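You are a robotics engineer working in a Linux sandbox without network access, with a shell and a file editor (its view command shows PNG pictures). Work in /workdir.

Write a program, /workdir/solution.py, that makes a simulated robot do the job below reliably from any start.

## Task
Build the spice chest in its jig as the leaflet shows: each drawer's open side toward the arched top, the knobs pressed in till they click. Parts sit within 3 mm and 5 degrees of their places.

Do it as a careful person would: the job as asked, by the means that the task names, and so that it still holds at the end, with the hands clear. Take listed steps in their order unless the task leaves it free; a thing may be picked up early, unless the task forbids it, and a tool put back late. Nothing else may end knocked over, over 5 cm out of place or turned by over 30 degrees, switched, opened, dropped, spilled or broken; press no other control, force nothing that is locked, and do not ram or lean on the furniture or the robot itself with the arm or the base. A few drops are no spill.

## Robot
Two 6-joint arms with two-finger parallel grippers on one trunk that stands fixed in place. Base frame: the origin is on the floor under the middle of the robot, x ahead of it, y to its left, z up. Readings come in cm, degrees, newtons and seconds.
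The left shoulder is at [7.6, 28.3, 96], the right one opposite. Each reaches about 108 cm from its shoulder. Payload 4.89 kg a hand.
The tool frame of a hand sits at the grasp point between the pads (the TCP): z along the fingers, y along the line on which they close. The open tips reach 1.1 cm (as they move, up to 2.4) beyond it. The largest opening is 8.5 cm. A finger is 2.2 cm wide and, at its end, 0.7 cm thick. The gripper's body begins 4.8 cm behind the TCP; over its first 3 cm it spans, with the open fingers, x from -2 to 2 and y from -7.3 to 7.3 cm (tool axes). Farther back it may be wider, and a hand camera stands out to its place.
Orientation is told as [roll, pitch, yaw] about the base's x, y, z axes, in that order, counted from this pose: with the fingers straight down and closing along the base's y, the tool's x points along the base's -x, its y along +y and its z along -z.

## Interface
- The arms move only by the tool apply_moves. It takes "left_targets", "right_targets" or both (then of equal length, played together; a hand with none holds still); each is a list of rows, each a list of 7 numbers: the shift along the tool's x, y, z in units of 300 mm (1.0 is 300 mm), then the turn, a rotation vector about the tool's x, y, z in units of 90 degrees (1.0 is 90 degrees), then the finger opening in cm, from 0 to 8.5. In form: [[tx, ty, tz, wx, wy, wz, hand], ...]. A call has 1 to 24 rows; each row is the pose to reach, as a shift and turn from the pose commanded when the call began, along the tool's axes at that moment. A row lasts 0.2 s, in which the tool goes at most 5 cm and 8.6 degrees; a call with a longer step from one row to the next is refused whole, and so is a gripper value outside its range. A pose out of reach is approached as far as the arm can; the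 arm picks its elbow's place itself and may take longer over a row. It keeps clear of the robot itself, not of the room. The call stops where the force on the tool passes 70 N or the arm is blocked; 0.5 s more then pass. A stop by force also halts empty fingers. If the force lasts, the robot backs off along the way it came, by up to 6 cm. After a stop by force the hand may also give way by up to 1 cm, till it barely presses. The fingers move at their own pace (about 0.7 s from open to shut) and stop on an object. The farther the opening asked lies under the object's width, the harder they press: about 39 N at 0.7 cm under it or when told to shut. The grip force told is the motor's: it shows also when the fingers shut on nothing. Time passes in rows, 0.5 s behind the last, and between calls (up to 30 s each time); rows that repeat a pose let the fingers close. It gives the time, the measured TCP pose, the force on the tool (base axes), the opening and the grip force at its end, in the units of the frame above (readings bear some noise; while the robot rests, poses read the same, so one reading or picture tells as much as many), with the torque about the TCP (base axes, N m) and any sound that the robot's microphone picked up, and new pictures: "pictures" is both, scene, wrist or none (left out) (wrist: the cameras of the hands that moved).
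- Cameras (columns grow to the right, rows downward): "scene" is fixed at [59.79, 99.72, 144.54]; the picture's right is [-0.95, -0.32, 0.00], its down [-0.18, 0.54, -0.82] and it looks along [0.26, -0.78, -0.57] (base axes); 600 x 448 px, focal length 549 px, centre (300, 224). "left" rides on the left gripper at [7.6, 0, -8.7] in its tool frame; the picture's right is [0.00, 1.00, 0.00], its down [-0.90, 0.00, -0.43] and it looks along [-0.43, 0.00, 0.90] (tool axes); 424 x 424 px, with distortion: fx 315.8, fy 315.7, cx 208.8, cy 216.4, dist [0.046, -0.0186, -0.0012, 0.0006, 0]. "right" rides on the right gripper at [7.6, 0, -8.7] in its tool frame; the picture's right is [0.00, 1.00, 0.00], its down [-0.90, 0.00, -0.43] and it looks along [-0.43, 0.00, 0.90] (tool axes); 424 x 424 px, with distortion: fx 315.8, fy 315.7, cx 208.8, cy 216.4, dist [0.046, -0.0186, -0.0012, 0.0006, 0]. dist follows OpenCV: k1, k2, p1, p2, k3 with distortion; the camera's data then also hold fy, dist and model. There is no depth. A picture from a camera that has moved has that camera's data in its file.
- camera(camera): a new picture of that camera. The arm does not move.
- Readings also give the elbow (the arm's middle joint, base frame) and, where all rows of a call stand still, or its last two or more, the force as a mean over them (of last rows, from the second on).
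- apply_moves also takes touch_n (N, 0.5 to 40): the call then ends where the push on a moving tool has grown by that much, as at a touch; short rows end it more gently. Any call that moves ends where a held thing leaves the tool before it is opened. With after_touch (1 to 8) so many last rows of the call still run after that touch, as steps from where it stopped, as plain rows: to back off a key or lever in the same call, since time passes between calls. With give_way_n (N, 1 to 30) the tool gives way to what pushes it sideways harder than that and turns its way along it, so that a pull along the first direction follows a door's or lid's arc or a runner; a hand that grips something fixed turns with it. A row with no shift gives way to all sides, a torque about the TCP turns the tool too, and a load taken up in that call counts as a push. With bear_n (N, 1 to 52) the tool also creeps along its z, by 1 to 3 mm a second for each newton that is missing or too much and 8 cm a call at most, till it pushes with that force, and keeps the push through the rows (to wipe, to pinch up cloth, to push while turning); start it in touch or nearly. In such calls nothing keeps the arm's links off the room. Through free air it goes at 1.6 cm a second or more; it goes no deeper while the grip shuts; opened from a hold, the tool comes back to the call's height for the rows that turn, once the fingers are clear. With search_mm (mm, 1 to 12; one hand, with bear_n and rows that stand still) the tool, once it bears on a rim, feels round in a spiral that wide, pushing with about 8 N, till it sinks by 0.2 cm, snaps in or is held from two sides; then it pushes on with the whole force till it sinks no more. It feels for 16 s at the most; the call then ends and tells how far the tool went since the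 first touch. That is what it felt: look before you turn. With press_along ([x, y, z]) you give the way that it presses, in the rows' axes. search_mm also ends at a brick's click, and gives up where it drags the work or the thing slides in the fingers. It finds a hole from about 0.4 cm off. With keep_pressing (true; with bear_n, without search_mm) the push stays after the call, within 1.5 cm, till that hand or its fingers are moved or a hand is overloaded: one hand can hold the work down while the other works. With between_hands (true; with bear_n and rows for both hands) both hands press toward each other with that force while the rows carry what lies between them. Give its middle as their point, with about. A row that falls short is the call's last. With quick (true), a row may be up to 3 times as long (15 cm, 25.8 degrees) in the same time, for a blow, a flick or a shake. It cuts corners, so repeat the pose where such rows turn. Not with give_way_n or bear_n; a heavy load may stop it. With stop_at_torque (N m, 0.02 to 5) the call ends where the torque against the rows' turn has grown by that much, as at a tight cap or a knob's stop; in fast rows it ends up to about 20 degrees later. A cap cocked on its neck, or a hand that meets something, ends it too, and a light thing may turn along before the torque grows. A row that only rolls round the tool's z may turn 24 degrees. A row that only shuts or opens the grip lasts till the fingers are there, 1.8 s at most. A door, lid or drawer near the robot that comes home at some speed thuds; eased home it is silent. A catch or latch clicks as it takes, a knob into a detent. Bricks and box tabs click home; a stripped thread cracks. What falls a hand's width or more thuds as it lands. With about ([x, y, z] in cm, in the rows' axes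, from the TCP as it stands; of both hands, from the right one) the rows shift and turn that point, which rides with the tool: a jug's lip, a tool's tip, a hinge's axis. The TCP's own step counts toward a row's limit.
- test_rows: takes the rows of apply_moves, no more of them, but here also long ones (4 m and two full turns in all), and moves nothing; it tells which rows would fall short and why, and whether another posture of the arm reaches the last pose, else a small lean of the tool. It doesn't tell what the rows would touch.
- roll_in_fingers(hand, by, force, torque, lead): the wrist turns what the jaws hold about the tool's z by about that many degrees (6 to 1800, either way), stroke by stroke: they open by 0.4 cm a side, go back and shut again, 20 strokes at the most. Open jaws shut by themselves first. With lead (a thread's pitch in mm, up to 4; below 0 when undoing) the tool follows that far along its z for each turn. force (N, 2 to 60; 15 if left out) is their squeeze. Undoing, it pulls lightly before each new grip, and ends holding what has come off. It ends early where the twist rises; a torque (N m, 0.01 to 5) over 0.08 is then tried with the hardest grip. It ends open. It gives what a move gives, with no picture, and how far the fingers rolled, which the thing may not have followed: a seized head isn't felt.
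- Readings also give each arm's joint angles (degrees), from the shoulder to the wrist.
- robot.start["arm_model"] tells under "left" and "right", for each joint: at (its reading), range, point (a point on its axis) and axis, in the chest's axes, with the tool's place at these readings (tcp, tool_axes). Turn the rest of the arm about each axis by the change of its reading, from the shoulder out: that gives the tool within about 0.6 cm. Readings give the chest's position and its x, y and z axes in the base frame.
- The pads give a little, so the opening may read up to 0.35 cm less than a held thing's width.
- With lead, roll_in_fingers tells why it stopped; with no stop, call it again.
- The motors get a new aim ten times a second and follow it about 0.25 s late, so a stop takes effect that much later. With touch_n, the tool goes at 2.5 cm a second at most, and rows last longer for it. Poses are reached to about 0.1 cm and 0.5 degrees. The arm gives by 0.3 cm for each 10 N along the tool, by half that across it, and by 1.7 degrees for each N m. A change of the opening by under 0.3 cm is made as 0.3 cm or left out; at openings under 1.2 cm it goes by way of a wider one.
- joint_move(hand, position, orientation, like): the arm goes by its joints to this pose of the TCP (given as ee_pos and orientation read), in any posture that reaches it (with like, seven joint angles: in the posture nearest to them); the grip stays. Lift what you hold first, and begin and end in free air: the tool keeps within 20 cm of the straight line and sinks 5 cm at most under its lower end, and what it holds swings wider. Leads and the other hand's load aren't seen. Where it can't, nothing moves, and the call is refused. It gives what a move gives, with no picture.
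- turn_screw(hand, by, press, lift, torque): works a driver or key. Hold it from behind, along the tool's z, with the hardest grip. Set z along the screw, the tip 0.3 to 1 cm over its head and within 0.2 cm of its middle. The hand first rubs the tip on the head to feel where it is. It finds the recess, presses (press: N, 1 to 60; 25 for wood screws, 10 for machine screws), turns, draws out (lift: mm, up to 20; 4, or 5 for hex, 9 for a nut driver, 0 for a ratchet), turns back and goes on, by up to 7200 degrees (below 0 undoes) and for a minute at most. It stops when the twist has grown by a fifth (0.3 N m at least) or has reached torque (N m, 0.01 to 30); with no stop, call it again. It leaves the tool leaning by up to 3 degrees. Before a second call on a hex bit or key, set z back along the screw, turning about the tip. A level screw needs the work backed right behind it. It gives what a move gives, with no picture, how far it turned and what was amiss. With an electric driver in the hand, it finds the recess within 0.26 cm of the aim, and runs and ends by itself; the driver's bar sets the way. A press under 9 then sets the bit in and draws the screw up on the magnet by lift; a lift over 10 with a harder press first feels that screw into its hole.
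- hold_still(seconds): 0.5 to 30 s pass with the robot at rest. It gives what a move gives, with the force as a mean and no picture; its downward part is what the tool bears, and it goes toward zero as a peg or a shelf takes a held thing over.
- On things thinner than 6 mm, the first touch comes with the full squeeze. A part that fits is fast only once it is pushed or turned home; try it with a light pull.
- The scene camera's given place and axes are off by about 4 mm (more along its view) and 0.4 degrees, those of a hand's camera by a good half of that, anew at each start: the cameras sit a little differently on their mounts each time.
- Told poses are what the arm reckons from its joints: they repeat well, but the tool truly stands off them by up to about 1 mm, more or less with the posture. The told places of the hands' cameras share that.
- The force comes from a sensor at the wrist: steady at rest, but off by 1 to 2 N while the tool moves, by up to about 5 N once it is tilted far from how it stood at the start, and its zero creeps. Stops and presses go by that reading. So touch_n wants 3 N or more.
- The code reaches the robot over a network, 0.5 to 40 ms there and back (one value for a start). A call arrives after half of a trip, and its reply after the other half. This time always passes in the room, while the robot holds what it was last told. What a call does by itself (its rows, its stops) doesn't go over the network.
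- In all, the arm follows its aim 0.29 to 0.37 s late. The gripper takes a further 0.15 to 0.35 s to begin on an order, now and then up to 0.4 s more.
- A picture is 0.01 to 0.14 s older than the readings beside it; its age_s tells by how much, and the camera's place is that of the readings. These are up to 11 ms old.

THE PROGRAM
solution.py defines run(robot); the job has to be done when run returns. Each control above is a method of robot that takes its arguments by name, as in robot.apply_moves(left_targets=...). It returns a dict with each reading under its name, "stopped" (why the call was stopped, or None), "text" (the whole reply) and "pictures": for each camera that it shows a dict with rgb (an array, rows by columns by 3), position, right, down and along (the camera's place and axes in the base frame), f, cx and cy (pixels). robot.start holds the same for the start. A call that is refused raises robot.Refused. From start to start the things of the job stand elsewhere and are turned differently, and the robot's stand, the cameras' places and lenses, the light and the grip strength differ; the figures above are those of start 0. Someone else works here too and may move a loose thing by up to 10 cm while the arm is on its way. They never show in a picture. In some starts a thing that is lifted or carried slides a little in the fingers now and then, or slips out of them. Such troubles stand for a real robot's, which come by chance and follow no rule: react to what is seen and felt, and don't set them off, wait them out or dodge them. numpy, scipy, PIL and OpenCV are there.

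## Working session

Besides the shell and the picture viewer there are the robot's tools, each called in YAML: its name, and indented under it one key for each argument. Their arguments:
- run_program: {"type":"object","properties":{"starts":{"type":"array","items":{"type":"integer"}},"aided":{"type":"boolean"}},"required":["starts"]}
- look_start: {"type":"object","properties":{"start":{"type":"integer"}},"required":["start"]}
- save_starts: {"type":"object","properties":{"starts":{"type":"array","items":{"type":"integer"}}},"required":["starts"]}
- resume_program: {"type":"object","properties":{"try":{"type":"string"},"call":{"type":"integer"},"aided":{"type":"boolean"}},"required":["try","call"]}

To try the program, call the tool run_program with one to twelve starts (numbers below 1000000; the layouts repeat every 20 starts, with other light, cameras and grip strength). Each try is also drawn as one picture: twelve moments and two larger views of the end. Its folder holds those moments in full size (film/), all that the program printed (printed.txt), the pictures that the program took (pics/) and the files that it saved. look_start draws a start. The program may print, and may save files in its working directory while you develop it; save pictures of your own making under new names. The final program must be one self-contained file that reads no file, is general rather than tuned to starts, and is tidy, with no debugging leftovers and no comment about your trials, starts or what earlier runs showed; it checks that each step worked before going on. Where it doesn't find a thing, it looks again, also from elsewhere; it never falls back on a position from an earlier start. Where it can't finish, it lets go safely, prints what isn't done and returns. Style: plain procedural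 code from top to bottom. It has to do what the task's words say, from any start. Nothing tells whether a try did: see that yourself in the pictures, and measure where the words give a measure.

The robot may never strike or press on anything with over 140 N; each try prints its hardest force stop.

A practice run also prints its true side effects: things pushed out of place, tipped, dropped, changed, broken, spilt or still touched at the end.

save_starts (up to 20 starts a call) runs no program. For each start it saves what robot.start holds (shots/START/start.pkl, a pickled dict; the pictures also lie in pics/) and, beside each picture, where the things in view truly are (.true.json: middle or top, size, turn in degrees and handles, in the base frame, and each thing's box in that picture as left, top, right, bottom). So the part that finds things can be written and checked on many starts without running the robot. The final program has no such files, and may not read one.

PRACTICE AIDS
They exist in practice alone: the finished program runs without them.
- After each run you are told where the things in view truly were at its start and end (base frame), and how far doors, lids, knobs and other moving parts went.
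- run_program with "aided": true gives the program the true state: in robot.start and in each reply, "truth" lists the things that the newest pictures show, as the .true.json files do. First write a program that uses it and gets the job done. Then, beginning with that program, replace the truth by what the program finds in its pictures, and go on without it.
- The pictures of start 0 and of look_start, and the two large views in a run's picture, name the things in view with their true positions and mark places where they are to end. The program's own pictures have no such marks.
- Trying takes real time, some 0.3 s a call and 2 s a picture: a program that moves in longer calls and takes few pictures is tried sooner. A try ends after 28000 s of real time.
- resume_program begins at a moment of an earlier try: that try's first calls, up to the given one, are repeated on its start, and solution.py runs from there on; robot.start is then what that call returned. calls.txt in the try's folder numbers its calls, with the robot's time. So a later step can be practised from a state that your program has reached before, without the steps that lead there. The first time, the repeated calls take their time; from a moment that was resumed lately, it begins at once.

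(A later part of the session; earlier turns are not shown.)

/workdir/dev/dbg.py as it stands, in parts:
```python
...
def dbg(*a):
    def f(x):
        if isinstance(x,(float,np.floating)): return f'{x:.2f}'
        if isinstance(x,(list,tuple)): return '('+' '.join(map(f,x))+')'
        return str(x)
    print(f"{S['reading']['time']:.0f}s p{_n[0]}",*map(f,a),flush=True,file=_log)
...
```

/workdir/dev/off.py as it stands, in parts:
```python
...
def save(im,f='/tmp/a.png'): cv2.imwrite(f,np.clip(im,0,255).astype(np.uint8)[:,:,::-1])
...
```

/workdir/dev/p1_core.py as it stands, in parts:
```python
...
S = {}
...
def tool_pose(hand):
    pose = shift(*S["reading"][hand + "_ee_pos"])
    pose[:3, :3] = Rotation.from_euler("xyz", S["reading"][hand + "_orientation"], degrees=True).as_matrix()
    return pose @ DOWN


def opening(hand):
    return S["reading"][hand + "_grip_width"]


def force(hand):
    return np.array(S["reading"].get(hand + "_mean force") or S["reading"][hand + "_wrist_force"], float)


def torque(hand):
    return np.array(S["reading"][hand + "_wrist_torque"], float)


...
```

```bash
cd /workdir/runs/052_start321; python3 - <<'E'
from PIL import Image, ImageDraw
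import glob,os
fs=[f for f in sorted(glob.glob('pics/*.png')) if 203<=int(os.path.basename(f)[:3])<=280]
fs=[f for f in fs if int(os.path.basename(f)[:3]) not in (243,244,248,249,253,254)]
m=Image.new('RGB',(424*4,424*((len(fs)+3)//4)))
for i,f in enumerate(fs):
    im=Image.open(f).convert('RGB').rotate(180); ImageDraw.Draw(im).text((5,5),os.path.basename(f),fill=(255,255,0)); m.paste(im,((i%4)*424,(i//4)*424))
m.save('/tmp/m.png'); print(m.size)
E
sed -n 250,292p /workdir/dev/p8_steps.py
```

```text
(1696, 2120)
    watcher, kind = OTHER[hand], part["kind"]
    booked = [lifted(seat, z) @ part["grasp"] for z in (DROP if kind == "drawer" else 0, entry + 1)]
    target = carry(lifted(seat, entry + 0.4) @ part["hull"][0], (0, 0, -part["hull"][1][2]))
    side = -1 if watcher == "left" else 1
    best = {"knob": 50, "drawer": 40}.get(kind, 65 if abs(seat[0, 0]) > 0.7 else 15)
    yaws = side * np.array(sorted(range(-20, 101, 10), key=lambda yaw: abs(yaw - best)))
    screens = hand_boxes(booked[1], part["width"])
    for some in (yaws[:5], yaws):
        view = look_at(watcher, target, 21.0 if kind == "knob" else 28.0, some, (58, 50, 42) if kind == "knob" else (50, 42, 58),
                       booked=booked, screens=screens)
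        if view:
            return [view]
    return []


def against_chest(kind, pose):
    """A part as it shows in front of the chest."""
    return make(kind, pose, {"drawer": BRIGHT, "knob": DARK}.get(kind, EITHER))


def entry_of(kind):
    """How far above its seat a part meets its guides."""
    return {"side": 0.7, "knob": 0.9}.get(kind, CHEST_HEIGHT)


def set_in(hand):
    """Lowers the held part into its place, as far as the fingers can go with it, and lets go."""
    part = S["held"][hand]
    place, entry, lowest = part["bound for"], entry_of(part["kind"]), {"drawer": DROP, "knob": 0.2}.get(part["kind"], 0.0)
    seat = seat_of(part, place)
    if min(clearance(hand, lifted(seat, z) @ part["grasp"], part["width"] + 1.0, obstacles(hand), ignore_other=True)
           for z in (lowest, entry + 1.5)) < -0.4:
        part["bound for"] = None
        return put_aside(hand)
    part.update((in_any_light if part["kind"] == "drawer" else against_chest)(part["kind"], part["pose"]))
    travel(hand, drawn_back(hand, lifted(seat, entry) @ part["grasp"], 3.0 if part["kind"] == "knob" else 4.2))
    check_held(hand)
    views = watch(hand, part, seat, entry) + [look(hand)]
    measure_held(hand, views)
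    for dx, dy in ((0, 0), (0, 0.03), (0, -0.06), (0.06, 0), (-0.06, 0), (0, 0.08)):
        hover = lifted(seat_of(part, place), entry + 0.7) @ part["grasp"]
        settle(hand, line(S["command"][hand], lifted(hover, 0.6), 1.0) + [lifted(hover, 0.3), hover], touch_n=6.0)
        check_held(hand)
```

View /tmp/m.png

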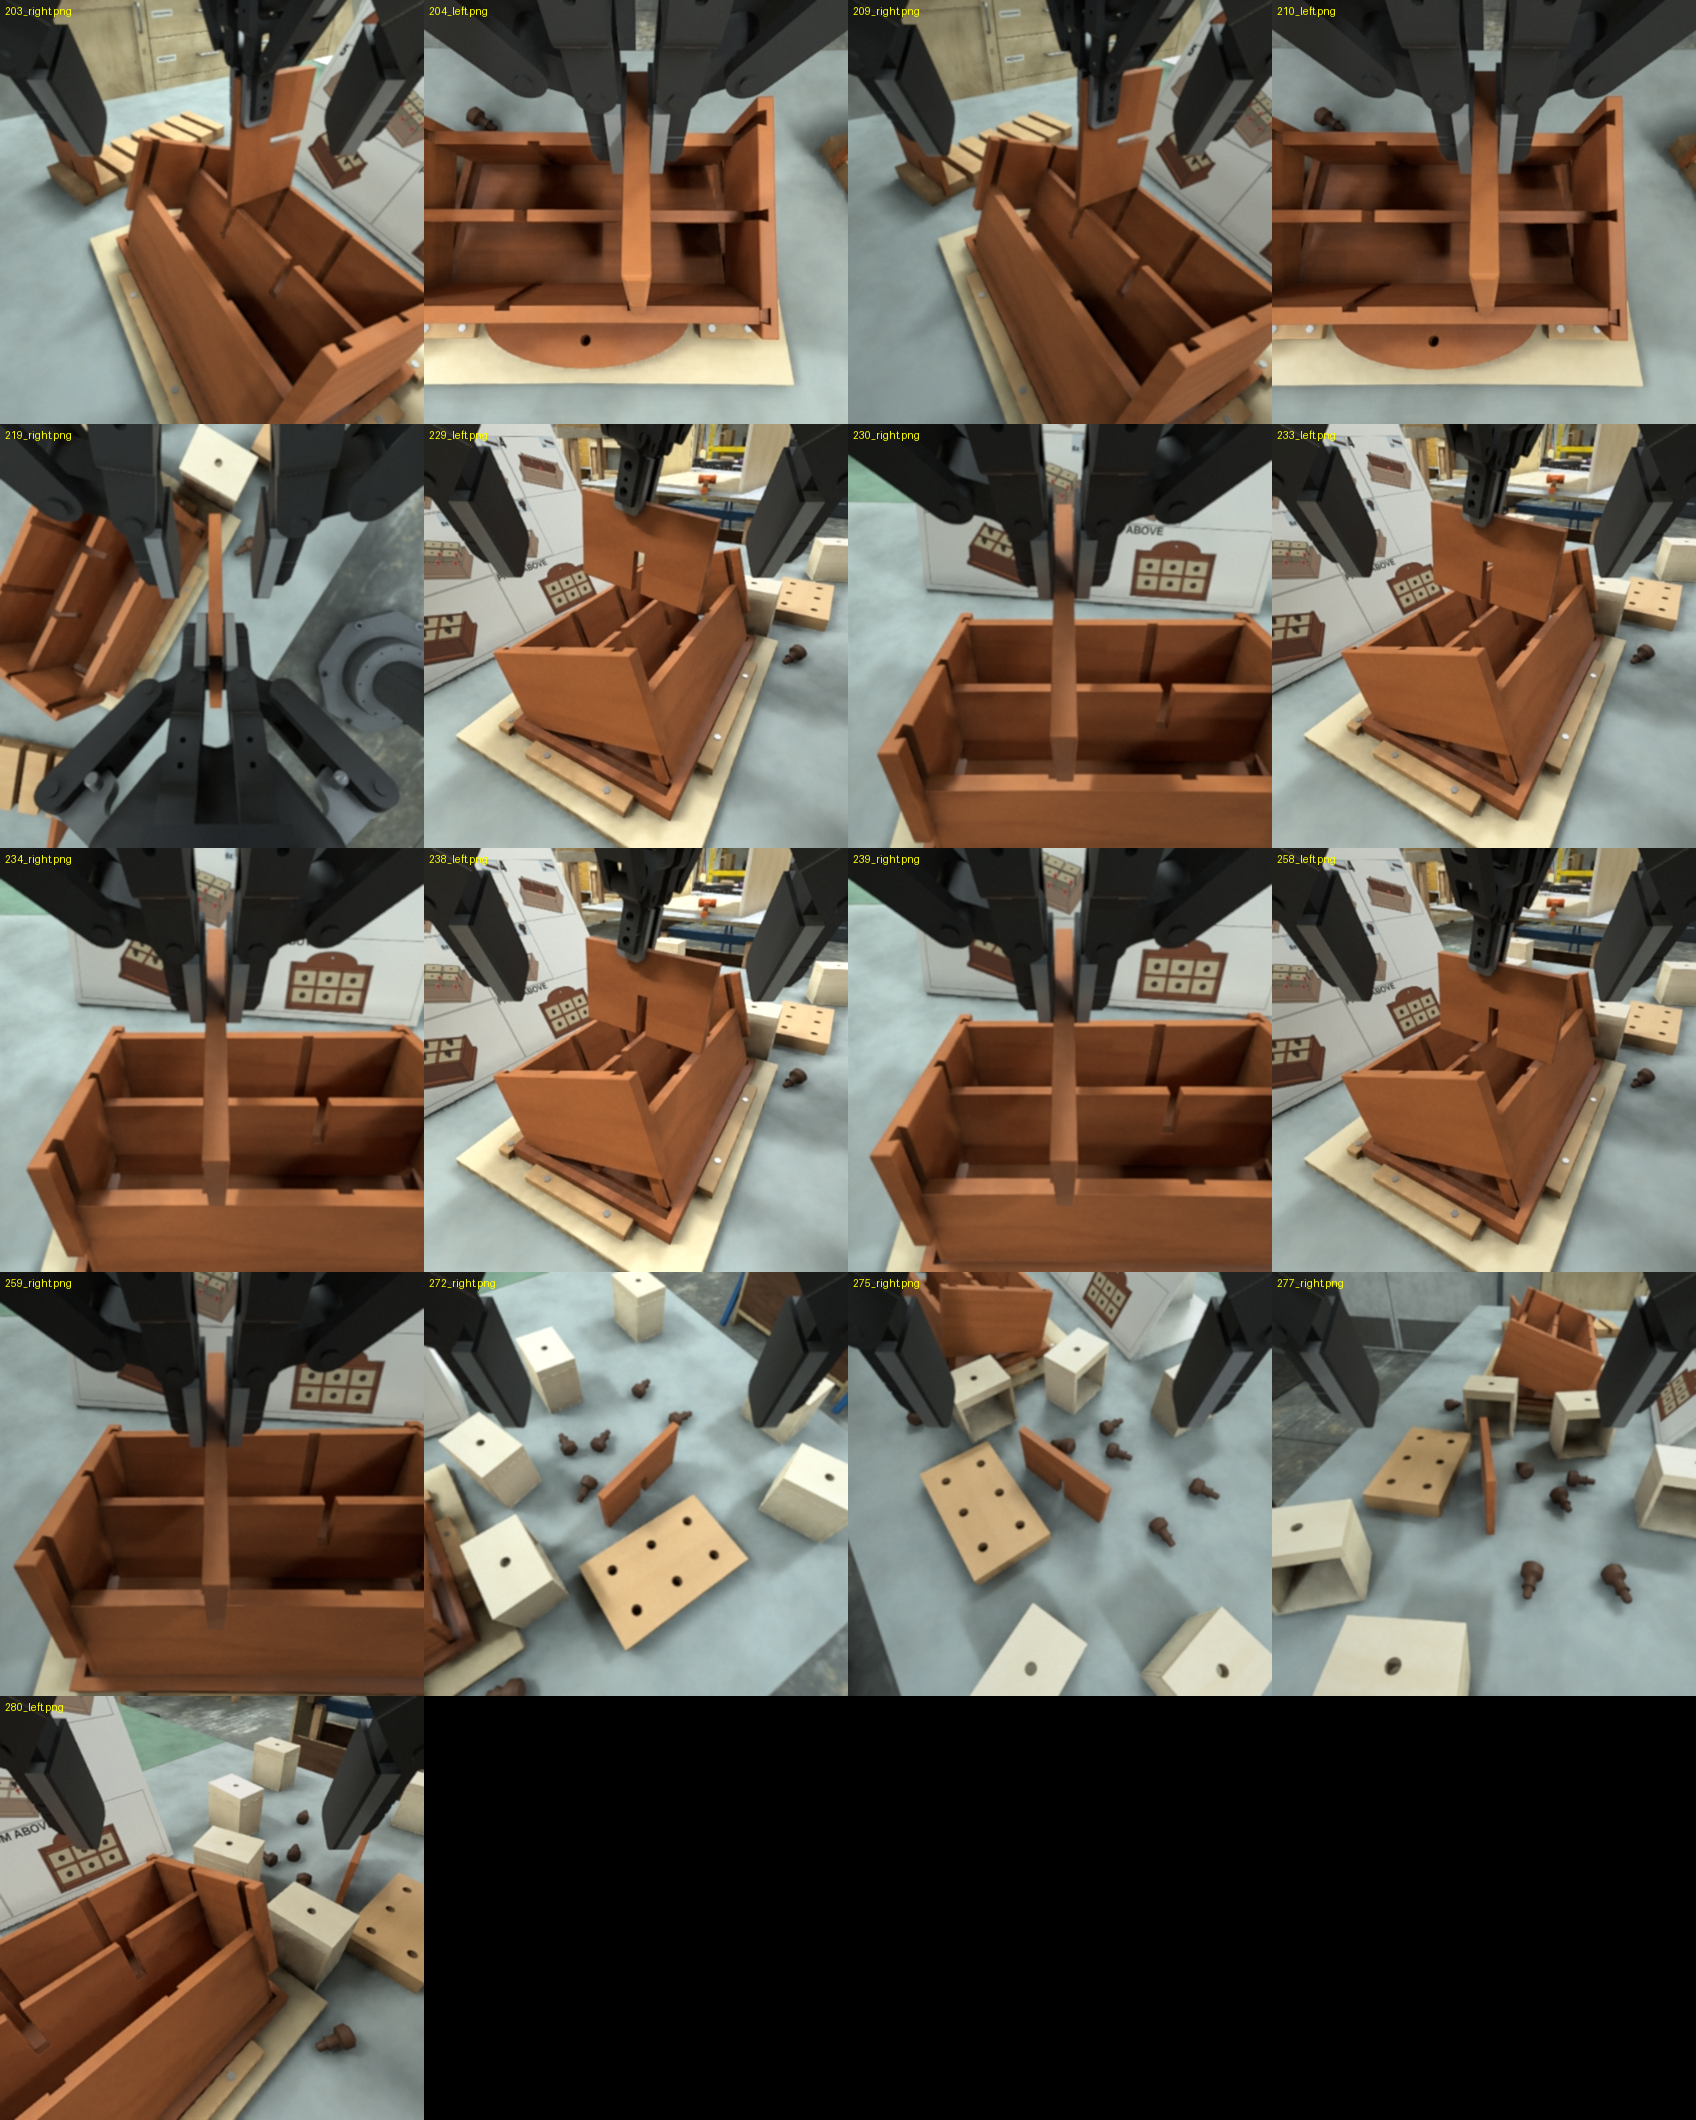

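```bash
cd /workdir/dev; cat mk.sh stop.py safe.py dbg.py; cat p5_plan.py | sed -n 1,400p | grep -n "^def "; grep -n "def needed" -B30 -A130 p5_plan.py
```

```text
cd /workdir/dev; cat p[0-9]*_*.py dbg.py $1 > ../solution.py; python3 -m pyflakes ../solution.py 2>/dev/null || python3 -m py_compile ../solution.py
RES='/workdir/runs/042_start93/state_lost2.pkl'; MORE=3; LIMIT=420
import time as _time
_T0=_time.monotonic()
class _Watchdog(BaseException): pass
def _guarded(f):
    def g(*a,**k):
        if _time.monotonic()-_T0>globals().get('LIMIT',780): raise _Watchdog()
        return f(*a,**k)
    return g
play,clearance,fit,search=map(_guarded,(play,clearance,fit,search))
_run=run
def run(robot):
    try: _run(robot)
    except BaseException as e:
        import traceback
        dbg('CRASH',repr(e)); traceback.print_exc(file=open('tb.txt','w'))
import pickle, time
np.set_printoptions(precision=2,suppress=True,linewidth=200)
_n=[0]
_log=open('log.txt','w')
def dbg(*a):
    def f(x):
        if isinstance(x,(float,np.floating)): return f'{x:.2f}'
        if isinstance(x,(list,tuple)): return '('+' '.join(map(f,x))+')'
        return str(x)
    print(f"{S['reading']['time']:.0f}s p{_n[0]}",*map(f,a),flush=True,file=_log)
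def keep(view,picture):
    _n[0]+=1
    p=dict(picture); p['hand']=view['name']; p['tools']={k:tool_pose(k) for k in OTHER}; p['open']={k:opening(k) for k in OTHER}
    p['mount']=dict(S['mount']); p['things']=[(t['kind'],t['pose']) for t in S['things']]; p['back']=S['back']['pose'] if 'back' in S else None
    pickle.dump(p,open(f'v{_n[0]:03d}.pkl','wb')); view['n']=_n[0]
def checkpoint(name):
    pickle.dump({k:v for k,v in S.items() if k not in('robot','reading')},open(f'state_{name}.pkl','wb'))
    dbg('CHECKPOINT',name)
def restore(robot,f):
    S.update(pickle.load(open(f,'rb'))); S['robot']=robot; S['reading']=robot.start
def attempt0(step,*a):
    for k in range(4):
        try: return step(*a)
        except Trouble as t:
            dbg('TROUBLE',t,S['reading']['stopped'])
            if any(p is not None for p in S['held'].values()): raise
    raise Trouble('gave up')
3:def hand_balls(width):
16:def arm_balls(hand, tool, width, least_bend=0.0):
28:def hull_of(thing, margin=0.0):
32:def obstacles(hand, skip=(), booked=()):
43:def box_gaps(points, backs, halves):
49:def ball_gap(balls, others):
53:def clearance(hand, tool, width, room, load=None, least_bend=0.0, ignore_other=False):
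65:def load_points(hand):
76:def drawn_back(hand, pose, height):
86:def exposure(points):
91:def peril(stops):
97:def through(start, stops, goal):
106:def routes(hand, start, goal):
126:def needed(pose, margin, ends):
131:def keeps_clear(hand, poses, space, margin, ends):
143:def way_to(hand, goal):
166:def rest_pose(hand, x=52.0, y=50.0):
170:def give_way(hand):
178:def travel(hand, goal):
199:def look(name):
208:def eye_pose(target, distance, yaw, tilt, roll=0.0):
215:def look_from(hand, tools, target, booked=(), screens=()):
234:def look_at(hand, target, distance, yaws, tilts, rolls=(0,), booked=(), screens=()):
240:def look_closely(target, wish, earlier, screens, distances=(20, 27, 36)):
253:def bearing(hand, point):
96-
97-def through(start, stops, goal):
98-    """The start, the stops and the goal, less the stops that add nothing."""
99-    kept = [start]
100-    for pose in stops:
101-        if all(max(np.divide(apart(pose, other), (0.5, 2.0))) > 1 for other in (kept[-1], goal)):
102-            kept.append(pose)
103-    return kept + [goal]
104-
105-
106-def routes(hand, start, goal):
107-    """Ways from the start to the goal as (straight, poses on the way). A part is carried low and away from the edge if it can be."""
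108-    top, direct, roundabout, carried = max(start[2, 3], goal[2, 3]), [[]], [], []
109-    for height in (0, 3, 7, 12, 18, 25):
110-        ups = [drawn_back(hand, pose, top + height - pose[2, 3]) for pose in (start, goal)]
111-        direct += [ups[:1], ups[1:], ups]
112-    for height in (6, 14):
113-        escapes = [start @ shift(z=-8.0), shift(y=-10.0 * INWARD[hand]) @ start, shift(x=-10.0) @ start]
114-        roundabout += [[escape, drawn_back(hand, escape, height), drawn_back(hand, goal, height)] for escape in escapes]
115-        roundabout += [[drawn_back(hand, start, height), rest_pose(hand, 62.0, 35.0), drawn_back(hand, goal, height)]]
116-    if S["held"][hand] and S["held"][hand]["kind"] not in BOARDS:
117-        spots = carry(S["back"]["pose"], [(x, y, 0) for x in (-15, -8, 0) for y in (-27, -19, -6, 6, 19, 27)])[:, :2]
118-        for first, last in itertools.product(*[[drawn_back(hand, pose, height) for height in (0, 3)] for pose in (start, goal)]):
119-            for spot, turning in itertools.product(spots, range(1, 5)):
120-                points = [first[:3, 3], (*spot, first[2, 3]), (*spot, first[2, 3]), (*spot, last[2, 3]), last[:3, 3]]
121-                carried.append([shift(*point - pose[:3, 3]) @ pose for point, pose in zip(points, [start] * turning + [goal] * 4)])
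122-    carried = sorted([through(start, stops, goal) for stops in carried + direct[:10] if S["held"][hand]], key=peril)
123-    return [(True, stops) for stops in carried] + [(False, through(start, stops, goal)) for stops in direct + roundabout]
124-
125-
126:def needed(pose, margin, ends):
127-    """The clearance asked for in a pose: the margin or, close to an end of the way, as much as there is at that end."""
128-    return min([margin] + [gap for end, gap in ends if np.linalg.norm((pose - end) * (20, 20, 20, 1)) < 6.0])
129-
130-
131-def keeps_clear(hand, poses, space, margin, ends):
132-    """Whether the arm has the clearance asked for in each of the poses and, where it is near things, between them."""
133-    before = 0.0
134-    for a, b in zip(poses, poses[1:]):
135-        gap = clearance(hand, b, *space)
136-        probes = between(a, b, hand, (0.25, 0.5, 0.75), True) if -9.0 < min(before, gap) < 3.5 else []
137-        if gap < needed(b, margin, ends) or any(clearance(hand, pose, *space) < needed(pose, margin, ends) for pose in probes):
138-            return False
139-        before = gap
140-    return True
141-
142-
143-def way_to(hand, goal):
144-    """The rows of a free way to the goal, or None. If it can be, it is one with room to spare but for its first and last stretch."""
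145-    start, space, legs = S["command"][hand], (opening(hand), obstacles(hand), load_points(hand)), {}
146-    ends = [(pose, clearance(hand, pose, *space) - 0.1) for pose in (start, goal)]
147-    if ends[1][1] < -0.4:
148-        return None
149-    for margin, (straight, stops) in itertools.product((1.5, min(0.5, ends[0][1], ends[1][1])), routes(hand, start, goal)):
150-        poses = []
151-        for a, b in zip(stops, stops[1:]):
152-            key = margin, straight, a.tobytes(), b.tobytes()
153-            if key not in legs:
154-                leg = clearance(hand, b, *space) >= needed(b, margin, ends) and sweep(hand, a, b, straight)
155-                legs[key] = leg and keeps_clear(hand, [a] + leg, space, margin, ends) and leg
156-            if not legs[key]:
157-                break
158-            poses += legs[key]
159-        else:
160-            if S["held"][hand] or margin < 1: dbg("carry", S["held"][hand] and S["held"][hand]["kind"], margin, straight, [stop[:3, 3].round().astype(int) for stop in stops], len(poses), "back" in S and peril(stops), len(legs))  #DBG
161-            return poses
162-    dbg("NO WAY", hand, start[:3, 3], goal[:3, 3], ends[0][1], ends[1][1])  #DBG
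163-    return None
164-
165-
166-def rest_pose(hand, x=52.0, y=50.0):
167-    return shift(x, -INWARD[hand] * y, 104.0) @ DOWN
168-
169-
170-def give_way(hand):
171-    """Sends an arm that holds nothing to its resting place. Returns whether it moved."""
172-    way = way_to(hand, rest_pose(hand)) if S["held"][hand] is None else None
173-    if way:
174-        settle(hand, way)
175-    return way is not None
176-
177-
178-def travel(hand, goal):
179-    """Brings the hand to the pose through free air; the other arm gives way if it has to."""
180-    start, way, balls = S["command"][hand], way_to(hand, goal), arm_balls(hand, goal, opening(hand))
181-    if balls is not None and (way is None or ball_gap(balls, obstacles(hand)[2]) < 4.0) and give_way(OTHER[hand]):
182-        way = way_to(hand, goal)
183-    if way is None:
184-        raise Trouble(f"the {hand} arm has no free way")
185-    stopped = settle(hand, way)
186-    if "other arm" in (stopped or ""):
187-        reached = np.argmin([max(np.divide(apart(pose, S["command"][hand]), (4.0, 7.5))) for pose in way])
188-        settle(hand, way[reached::-1] + [start])
189-        give_way(OTHER[hand])
190-    if stopped or apart(tool_pose(hand), goal)[0] > 1.0:
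191-        raise Trouble(f"the {hand} arm stopped on its way: {stopped}")
192-
193-
194-# ---------------------------------------------------------------- looking
195-
196-LENS = shift(7.55, 0.0, -8.73) @ turn(Y, -25.47) @ turn(Z, 90.0)
197-
198-
199-def look(name):
200-    picture = S["robot"].camera(camera=name)["pictures"][name]
201-    view = make_view(name, picture)
202-    for hand in OTHER:
203-        view["blockers"] += hand_boxes(tool_pose(hand), opening(hand))
204-    keep(view, picture)  #DBG
205-    return view
206-
207-
208-def eye_pose(target, distance, yaw, tilt, roll=0.0):
209-    """The tool pose whose camera looks at the target, leaning from straight down by tilt toward yaw."""
210-    stance = turn(Z, yaw) @ turn(X, roll) @ turn(Y, 25.47 - tilt) @ DOWN
211-    camera = stance @ LENS
212-    return shift(*(np.asarray(target) - camera[:3, 2] * distance - camera[:3, 3])) @ stance
213-
214-
215-def look_from(hand, tools, target, booked=(), screens=()):
216-    """A picture of the target from the first of these tool poses that the arm can take, or None."""
217-    room = obstacles(hand, booked=booked)
218-    free = (tool for tool in tools if clearance(hand, tool, 8.5, room, None, 20.0, not booked) > 1.0
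219-            and not hidden((tool @ LENS)[:3, 3], np.array([target]), list(screens), 0.1)[0])
220-    for tool in itertools.islice(free, 10):
221-        try:
222-            if S["grip"][hand] < 8.5:
223-                set_grip(hand, 8.5)
224-            travel(hand, tool)
225-        except Trouble as trouble:  #DBG
226-            dbg("NO LOOK", trouble)  #DBG
227-            continue  #DBG
228-        except Trouble:
229-            continue
230-        return look(hand)
231-    return None
232-
233-
234-def look_at(hand, target, distance, yaws, tilts, rolls=(0,), booked=(), screens=()):
235-    choices = itertools.product((0, 4, 9), rolls, tilts, yaws)
236-    return look_from(hand, (eye_pose(target, distance + more, yaw, tilt, roll) for more, roll, tilt, yaw in choices),
237-                     target, booked, screens)
238-
239-
240-def look_closely(target, wish, earlier, screens, distances=(20, 27, 36)):
241-    """A close picture from a new direction; wish gives the cost of each direction from the target to the camera."""
242-    hand = min(OTHER, key=lambda hand: np.linalg.norm(target - S["shoulder"][hand]))
243-    options = []
244-    for turned, tilt, roll, distance in itertools.product(range(-90, 91, 15), range(10, 61, 10), (0, -20, 20, -35, 35), distances):
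245-        tool = eye_pose(target, distance, bearing(hand, target) + turned, tilt, roll)
246-        sight = -(tool @ LENS)[:3, 2]
247-        alike = sum(max(0.0, -sight @ view["told"][:3, 2] - 0.8) for view in earlier)
248-        change = 0.3 * S["mishaps"] * S["dice"].random()
249-        options.append((wish(sight) + 5 * alike + change + abs(turned) / 400 + abs(roll) / 150 + distance / 25, tool))
250-    return look_from(hand, [tool for _, tool in sorted(options, key=lambda option: option[0])], target, screens=screens)
251-
252-
253-def bearing(hand, point):
254-    """The direction from the shoulder to a point."""
255-    way = np.asarray(point)[:2] - S["shoulder"][hand][:2]
256-    return np.degrees(np.arctan2(way[1], way[0]))
```

```bash
cd /workdir/dev; sed -n 1,95p p5_plan.py; grep -n "^def play" -A75 p1_core.py; cat > stop.py <<'E'
LIMIT=400
_play0=play
def play(hand,poses,**k):
    r=_play0(hand,poses,**k)
    if S['reading']['time']>340: dbg('play',hand,len(poses),k,r,tool_pose(hand)[:3,3],force(hand),torque(hand),opening(hand),S['reading']['text'][-0:0])
    if S['reading']['time']>372: raise KeyboardInterrupt
    return r
E
sh mk.sh "stop.py safe.py"
```

```text
# ---------------------------------------------------------------- keeping clear

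def hand_balls(width):
    """Balls (x, y, z, radius) that wrap the gripper, in its own axes."""
    tip, pad = tip_reach(width), width / 2
    finger = [(x, pad + 0.35, tip - 0.35, 0.35) for x in (-0.7, 0, 0.7)] + [(x, pad + 0.35, tip, 0) for x in (-1.1, 1.1)]
    finger += [(x, pad + 0.65, tip - back, 0.65) for x in (-0.5, 0.5) for back in (1.2, 2.0, 2.8, 3.6)]
    finger += [(x, pad + 1.6, tip - 5.2, 1.5) for x in (-0.6, 0.6)]
    finger += [(0, (pad + 2.3) * (1 - part) + 6.0 * part, (tip - 5.2) * (1 - part) - 8.0 * part, 1.7) for part in (0.3, 0.65, 1)]
    balls = finger + [(x, -y, z, r) for x, y, z, r in finger] + [(0, y, -7.0, 2.4) for y in (-2.5, 0, 2.5)]
    balls += [(x, y, -11.4, 2.0) for x, y, _ in circle(0, 0, 0, 2.3, 6)]
    balls += [(8.2, 0, -10.0, 2.4), (5.5, 0, -11.5, 1.3), (-4.4, 0, -9.6, 2.3), (-4.4, 0, -11.5, 2.3)]
    return np.array(balls + [(0, 0, z, 4.6) for z in (-14.5, -18.0, -21.0, -24.2, -27.0)])


def arm_balls(hand, tool, width, least_bend=0.0):
    joints = joints_of(hand, tool, least_bend)
    if joints is None:
        return None
    knee, end, first, wrist = arm_points(hand, joints)[1]
    links = [knee + (end - knee) * part for part in np.linspace(0, 1, 9)]
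    links += [end + (first - end) * part for part in (-0.15, 0.35, 0.7)]
    links += [first + (wrist - first) * part for part in (-0.3, 0.1, 0.5)]
    balls = hand_balls(width)
    return np.vstack([np.c_[carry(tool, balls[:, :3]), balls[:, 3]], np.c_[links, np.full(len(links), 5.2)]])


def hull_of(thing, margin=0.0):
    return thing["pose"] @ thing["hull"][0], thing["hull"][1] + margin


def obstacles(hand, skip=(), booked=()):
    """What this arm has to keep clear of: boxes, and the other arm as it stands and in the booked poses."""
    skip = [*skip, S["held"][hand]]
    boxes = [b for name, b in S["fixtures"].items() if not any(name == s for s in skip if isinstance(s, str))]
    boxes += [hull_of(thing, 0.0 if thing["kind"] in BOARDS or "place" in thing else 0.2)
              for thing in S["things"] if not any(thing is s for s in skip)]
    other = [arm_balls(OTHER[hand], pose, opening(OTHER[hand])) for pose in (S["command"][OTHER[hand]], *booked)]
    other = np.vstack([balls for balls in other if balls is not None] + [[0, 0, -100, 0]])
    return np.array([inverse(pose) for pose, _ in boxes]), np.array([half for _, half in boxes]), other


def box_gaps(points, backs, halves):
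    """The distance of each point from the nearest box, negative inside it."""
    over = np.abs(points @ backs[:, :3, :3].transpose(0, 2, 1) + backs[:, None, :3, 3]) - halves[:, None]
    return (np.linalg.norm(np.maximum(over, 0), axis=2) + np.minimum(over.max(2), 0)).min(0)


def ball_gap(balls, others):
    return (np.linalg.norm(balls[:, None, :3] - others[:, :3], axis=2) - balls[:, 3:] - others[:, 3]).min()


def clearance(hand, tool, width, room, load=None, least_bend=0.0, ignore_other=False):
    """The arm's least distance from anything in this pose; far below zero where it is out of reach."""
    balls = arm_balls(hand, tool, width, least_bend)
    if balls is None:
        return -99.0
    if load is not None:
        balls = np.vstack([balls, np.c_[carry(tool, load), np.full(len(load), 0.8)]])
    backs, halves, other = room
    least = (box_gaps(balls[:, :3], backs, halves) - balls[:, 3]).min()
    return least if ignore_other else min(least, ball_gap(balls, other) - 2.5)


def load_points(hand):
    """Points over what the hand holds, in the tool's axes, also as it would hang after sliding a little."""
    part = S["held"][hand]
    if part is None:
        return None
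    middle, half = part["hull"]
    grid = itertools.product(*[np.linspace(-h, h, max(2, int(h * 1.2) + 1)) for h in half])
    grid = np.array(list(grid))
    return carry(inverse(part["grasp"]) @ middle, np.vstack([grid, grid - min(2.0, 0.55 * half[2]) * part["pose"][2, :3]]))


def drawn_back(hand, pose, height):
    """The pose raised by that much, and brought in toward the shoulder as far as the reach demands."""
    inward = unit((S["shoulder"][hand] - pose[:3, 3]) * (1, 1, 0))
    for back in np.arange(0, 12.0, 0.2):
        raised = shift(*(inward * back + height * Z)) @ pose
        if joints_of(hand, raised, 10.0) is not None:
            return raised
    return pose


def exposure(points):
    """How easily a part that falls from these points gets off the bench or out of reach."""
    return np.exp((np.abs(points[..., 0] - S["back"]["pose"][0, 3]) - 25.0) / (0.8 * (points[..., 2] - BENCH)))


def peril(stops):
    """The exposure of a part that is carried through these poses, summed over the rows."""
    return sum((max(np.divide(apart(a, b), (4.0, 7.5))) + 2) * np.mean(0.03 + exposure(np.linspace(a[:3, 3], b[:3, 3], 5)))
               for a, b in zip(stops, stops[1:]))

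166:def play(hand, poses, **options):
167-    """Runs the tool through the poses, one to a row. Returns why it was stopped, or None."""
168-    for first in range(0, len(poses), 24):
169-        part = poses[first:first + 24]
170-        steps = [inverse(S["command"][hand]) @ pose for pose in part]
171-        rows = [[*(step[:3, 3] / 30.0), *(rotvec(step) / 90.0), S["grip"][hand]] for step in steps]
172-        S["reading"] = S["robot"].apply_moves(**{hand + "_targets": np.array(rows).tolist()}, **options)
173-        S["heard"] += S["reading"].get("heard") or ""
174-        if S["reading"].get("heard") or "left the tool" in str(S["reading"]["stopped"]): dbg("EVENT", S["reading"].get("heard"), S["reading"]["stopped"], tool_pose(hand)[:3, 3], opening(hand))  #DBG
175-        if any(word in S["reading"]["text"] for word in ("short", "reach")): dbg("TEXT", [row for row in S["reading"]["text"].split("\n") if "short" in row or "reach" in row])  #DBG
176-        if S["held"][hand] is not None:
177-            S["held"][hand]["pose"] = tool_pose(hand) @ inverse(S["held"][hand]["grasp"])
178-        stopped = S["reading"]["stopped"]
179-        if not stopped and "out of reach" in S["reading"]["text"] and max(np.divide(apart(tool_pose(hand), part[-1]), (0.4, 2.0))) > 1:
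180-            stopped = "the other arm is in the way" if "other arm" in S["reading"]["text"] else "the pose is out of reach"
181-        if stopped:
182-            S["command"][hand] = tool_pose(hand)
183-            if S["held"][hand] and "left the tool" in stopped:
184-                raise Trouble("a part slipped out of the fingers")
185-            return stopped
186-        S["command"][hand] = part[-1]
187-    return None
188-
189-
190-def line(start, goal, step=3.0):
191-    """Poses along the straight way between two poses."""
192-    distance, angle = apart(start, goal)
193-    count = max(1, int(np.ceil(max(distance / step, angle / 7.0))))
194-    spin = rotvec(inverse(start) @ goal)
195-    poses = []
196-    for part in np.arange(1, count + 1) / count:
197-        pose = start @ turn(spin, part)
198-        pose[:3, 3] = start[:3, 3] + part * (goal[:3, 3] - start[:3, 3])
199-        poses.append(pose)
200-    return poses
201-
202-
203-def between(start, goal, hand, parts, straight):
204-    """Poses at these parts of the way on which all joints turn evenly. If straight, the grasp point keeps to the straight line."""
205-    first, last = joints_of(hand, start, 0.0), joints_of(hand, goal, 0.0)
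206-    poses = np.array([arm_points(hand, first + part * (last - first))[0] for part in parts])
207-    if straight:
208-        poses[:, :3, 3] = start[:3, 3] + np.outer(parts, goal[:3, 3] - start[:3, 3])
209-    return list(poses)
210-
211-
212-def sweep(hand, start, goal, straight):
213-    """The rows of such a way, eased at both ends; None if it is out of reach."""
214-    if joints_of(hand, start, 0.0) is None or joints_of(hand, goal, 0.0) is None:
215-        return None
216-    probes = between(start, goal, hand, np.linspace(0, 1, 13), straight)
217-    joints = [joints_of(hand, pose, 0.0) for pose in probes]
218-    if straight and (any(angles is None for angles in joints) or np.abs(np.diff(joints, axis=0)).max() > 45.0):
219-        return None
220-    need = max(max(distance / 4.0, angle / 7.5) for distance, angle in map(apart, probes, probes[1:])) * 12
221-    speeds = np.array([0.35, 0.7] + [1.0] * max(0, int(np.ceil(need - 2.1))) + [0.7, 0.35])
222-    return between(start, goal, hand, np.cumsum(speeds)[:-1] / speeds.sum(), straight) + [goal]
223-
224-
225-def settle(hand, poses, **options):
226-    """Plays a way and lets the arm come to rest. The reckoned command is drawn toward the reading, wholly if it is far off."""
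227-    stopped = play(hand, poses + poses[-1:] * 2, **options)
228-    if not stopped and max(np.divide(apart(tool_pose(hand), poses[-1]), (0.25, 0.7))) > 1:
229-        stopped = play(hand, poses[-1:] * 4)
230-    off = untwist(inverse(S["command"][hand]) @ tool_pose(hand))
231-    if np.linalg.norm(off[:3]) > 0.25: dbg("OFF", hand, (tool_pose(hand) - S["command"][hand])[:3, 3], np.degrees(off[3:]), S["reading"][hand + "_joint angles"])  #DBG
232-    S["command"][hand] = S["command"][hand] @ twist(off * (0.25 if np.linalg.norm(off[:3]) < 0.5 else 1.0))
233-    return stopped
234-
235-
236-def set_grip(hand, width):
237-    S["grip"][hand] = float(np.clip(width, 0.0, 8.5))
238-    if play(hand, [S["command"][hand]] * 3):
239-        play(hand, [S["command"][hand]] * 3)
240-
241-
```

run_program:
  starts: [321]

```text
start 321: the program ran to its end; ended at 373 s after 175 calls; force stops 0; side effects: none; picture: runs/053_start321/film.png
truly, at the start (base frame, cm): divider middle [76.4, 34.7, 78.4], turned -74.0 degrees; side board middle [80.2, 35.8, 78.7], turned -74.0 degrees; divider middle [83.9, 36.9, 78.4], turned 106.0 degrees; side board middle [87.7, 38.0, 78.7], turned 106.0 degrees; end board middle [91.4, 39.1, 78.4], turned -74.0 degrees; notched shelf board middle [95.2, 40.2, 78.4], turned -74.0 degrees; end board middle [98.9, 41.3, 78.4], turned 106.0 degrees; spice drawer middle [79.6, -12.5, 77.6], turned -178.0 degrees; spice drawer middle [92.0, -14.9, 77.6], turned -163.0 degrees; spice drawer middle [107.3, -43.5, 77.6], turned -180.0 degrees; spice drawer middle [101.4, -26.1, 77.6], turned 177.0 degrees; spice drawer middle [70.5, -40.1, 77.6], turned -158.0 degrees; spice drawer middle [81.2, -47.3, 77.6], turned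 -173.0 degrees; turned knob middle [90.2, -26.8, 75.0], turned -62.0 degrees; turned knob middle [92.2, -22.9, 75.0], turned -2.0 degrees; turned knob middle [87.7, -37.2, 75.0], turned -95.0 degrees
truly, at the end (base frame, cm): divider middle [76.4, 34.7, 78.4], turned -74.0 degrees; side board middle [85.0, -5.7, 79.5], turned 0.0 degrees; divider middle [85.1, 9.7, 79.9], turned -180.0 degrees; side board middle [85.0, 17.6, 79.5], turned -180.0 degrees; end board middle [79.2, 5.9, 79.9], turned -90.0 degrees; notched shelf board middle [85.1, 5.9, 79.9], turned -90.0 degrees; end board middle [90.8, 6.0, 79.9], turned 90.0 degrees; spice drawer middle [79.6, -12.5, 77.6], turned -178.0 degrees; spice drawer middle [92.0, -14.9, 77.6], turned -163.0 degrees; spice drawer middle [107.3, -43.5, 77.6], turned -180.0 degrees; spice drawer middle [101.4, -26.1, 77.6], turned 177.0 degrees; spice drawer middle [70.5, -40.1, 77.6], turned -158.0 degrees; spice drawer middle [81.2, -47.3, 77.6], turned -173.0 degrees; turned knob middle [85.3, -21.8, 74.8], turned 119.0 degrees; turned knob middle [72.4, -7.2, 74.8], turned 62.0 degrees; board stand middle [87.7, 38.0, 75.1], turned -74.0 degrees
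```

```bash
cd /workdir/runs/053_start321; grep -n "carry" log.txt | cut -c1-200; tail -32 log.txt | cut -c1-230; sed -n 158,175p calls.txt; cp /workdir/dev/final_b.py /workdir/solution.py
```

```text
24:107s p18 carry side 1.50 True ([88 38 92] [85 18 99] [85 18 87]) 17 4.35 9
36:149s p25 carry side 1.50 True ([80 36 92] [80 36 95] [85 -6 95] [85 -6 87]) 21 5.11 10
48:189s p32 carry end 1.50 True ([98 43 92] [96 43 97] [91  8 94]) 15 6.14 6
62:239s p41 carry end 1.50 True ([91 39 92] [91 39 97] [79  6 94]) 15 4.65 6
76:283s p50 carry shelf 1.50 True ([95 40 91] [ 85   6 100] [85  6 93]) 16 4.99 6
90:330s p59 carry divider 1.50 True ([85 34 91] [88 10 96] [88 10 93]) 45 3.83 5
298s p56 held 0.73 365.00 [0.01 0.   0.  ] [-0.08 -0.17 -0.03] 0.74 0.74 ()
298s p56 inside [0.03 0.03 0.02] [-0.09 -0.07 -0.13] [0.14 0.29 0.89]
305s p56 down False [-0.01  0.08  0.04] [-0.91  0.21  0.28] [-0.07 -0.09  0.  ]
309s p58 PLACED shelf [0. 0.] 0.90 437.00 [ 0.03  0.04 -0.  ] [ 2.06 -0.01 -0.23]
309s p58 CHECKPOINT 5
309s p58 grasp divider tilt 0 offset -2.85 depth 1.50 flip 0 lean 0
318s p59 before pick divider left 0.96 134.00 [-0.06 -0.02 -0.01] [ 0.07 -0.07 -0.  ]
324s p59 gripped 0.80 [ 0.94 -0.36  0.91] [0.1  0.07 0.  ] [-0.02 -0.    0.01]
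330s p59 lifted None 0.80 [ 0.56  0.45 -0.09]
330s p59 carry divider 1.50 True ([85 34 91] [88 10 96] [88 10 93]) 45 3.83 5
341s p59 play left 47 {} None [87.92  9.81 93.46] [ 0.48 -0.06  0.49] [0.04 0.04 0.01] 0.80 
343s p59 play right 9 {} None [79.6   0.28 97.16] [ 0.11  0.26 -0.91] [-0.01 -0.03 -0.03] 8.52 
343s p61 held 0.90 253.00 [-0.23 -0.09 -1.14] [-0.03  0.03 -0.05] 0.52 0.90 (0.70 0.70)
346s p61 play left 6 {'touch_n': 6.0} None [87.66  9.77 91.03] [ 1.26 -0.29  0.61] [0.06 0.14 0.01] 0.80 
346s p63 held 0.86 241.00 [-0.02  0.02  0.02] [-0.09 -0.11 -0.09] 0.87 0.85 (0.70)
346s p63 aim off [-0.04 -0.   -0.04] [-0.18  0.11  0.04] seat [0.03 3.82 7.2 ]
349s p63 play left 12 {'touch_n': 12.0} None [87.68  9.75 89.86] [0.62 0.23 1.16] [-0.03  0.14  0.01] 0.80 
349s p63 probe (0 0) None [-0.64  0.52  0.55] -0.00 [-0.06  0.02 -0.01] [-0.18  0.11  0.04]
351s p63 play left 5 {'touch_n': 6.0} None [87.65  9.74 89.04] [0.21 0.62 0.34] [-0.09  0.04  0.01] 0.80 
351s p65 held 0.87 218.00 [ 0.04 -0.02 -0.02] [-0.15 -0.01 -0.11] 0.86 0.86 (0.60)
351s p65 inside [ 0.01  0.   -0.05] [-0.24  0.1   0.03] [-1.05  0.91 -0.27]
353s p65 play left 2 {} None [87.65  9.74 89.04] [0.3 0.7 0.3] [-0.09  0.06  0.  ] 0.80 
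358s p65 play left 22 {'touch_n': 7.0} None [87.66  9.7  83.21] [0.42 0.43 0.25] [-0.04  0.11  0.  ] 0.80 
358s p65 down False [0.   0.04 0.02] [-0.84  0.72 -0.36] [-0.1  -0.03 -0.01]
359s p65 play left 3 {} None [87.65  9.69 83.21] [0.42 0.41 0.45] [-0.12  0.12  0.01] 2.20 
361s p65 play left 7 {} None [87.68  9.7  88.66] [1.09 0.3  0.62] [-0.01  0.12  0.  ] 2.20 
361s p67 PLACED divider [0.   3.85] 0.94 180.00 [-0.05  0.07  0.04] [-0.44 -0.06  0.25]
361s p67 CHECKPOINT 6
361s p67 grasp divider tilt 0 offset 2.85 depth 1.50 flip 0 lean 0
363s p67 play left 3 {} None [87.69  9.7  88.65] [1.26 0.32 0.62] [-0.03  0.16 -0.01] 2.48 
373s p67 play left 43 {} None [75.7  37.49 87.02] [ 0.8   0.15 -0.19] [ 0.    0.09 -0.01] 2.48 
373s p67 CRASH KeyboardInterrupt()
158 343.0 s camera
159 343.0 s camera
160 345.8 s apply_moves
161 345.8 s camera
162 345.8 s camera
163 349.4 s apply_moves
164 351.1 s apply_moves
165 351.1 s camera
166 351.1 s camera
167 352.7 s apply_moves
168 357.7 s apply_moves
169 359.3 s apply_moves
170 361.3 s apply_moves
171 361.3 s camera
172 361.4 s camera
173 363.4 s apply_moves
174 368.9 s apply_moves
175 373.3 s apply_moves
```

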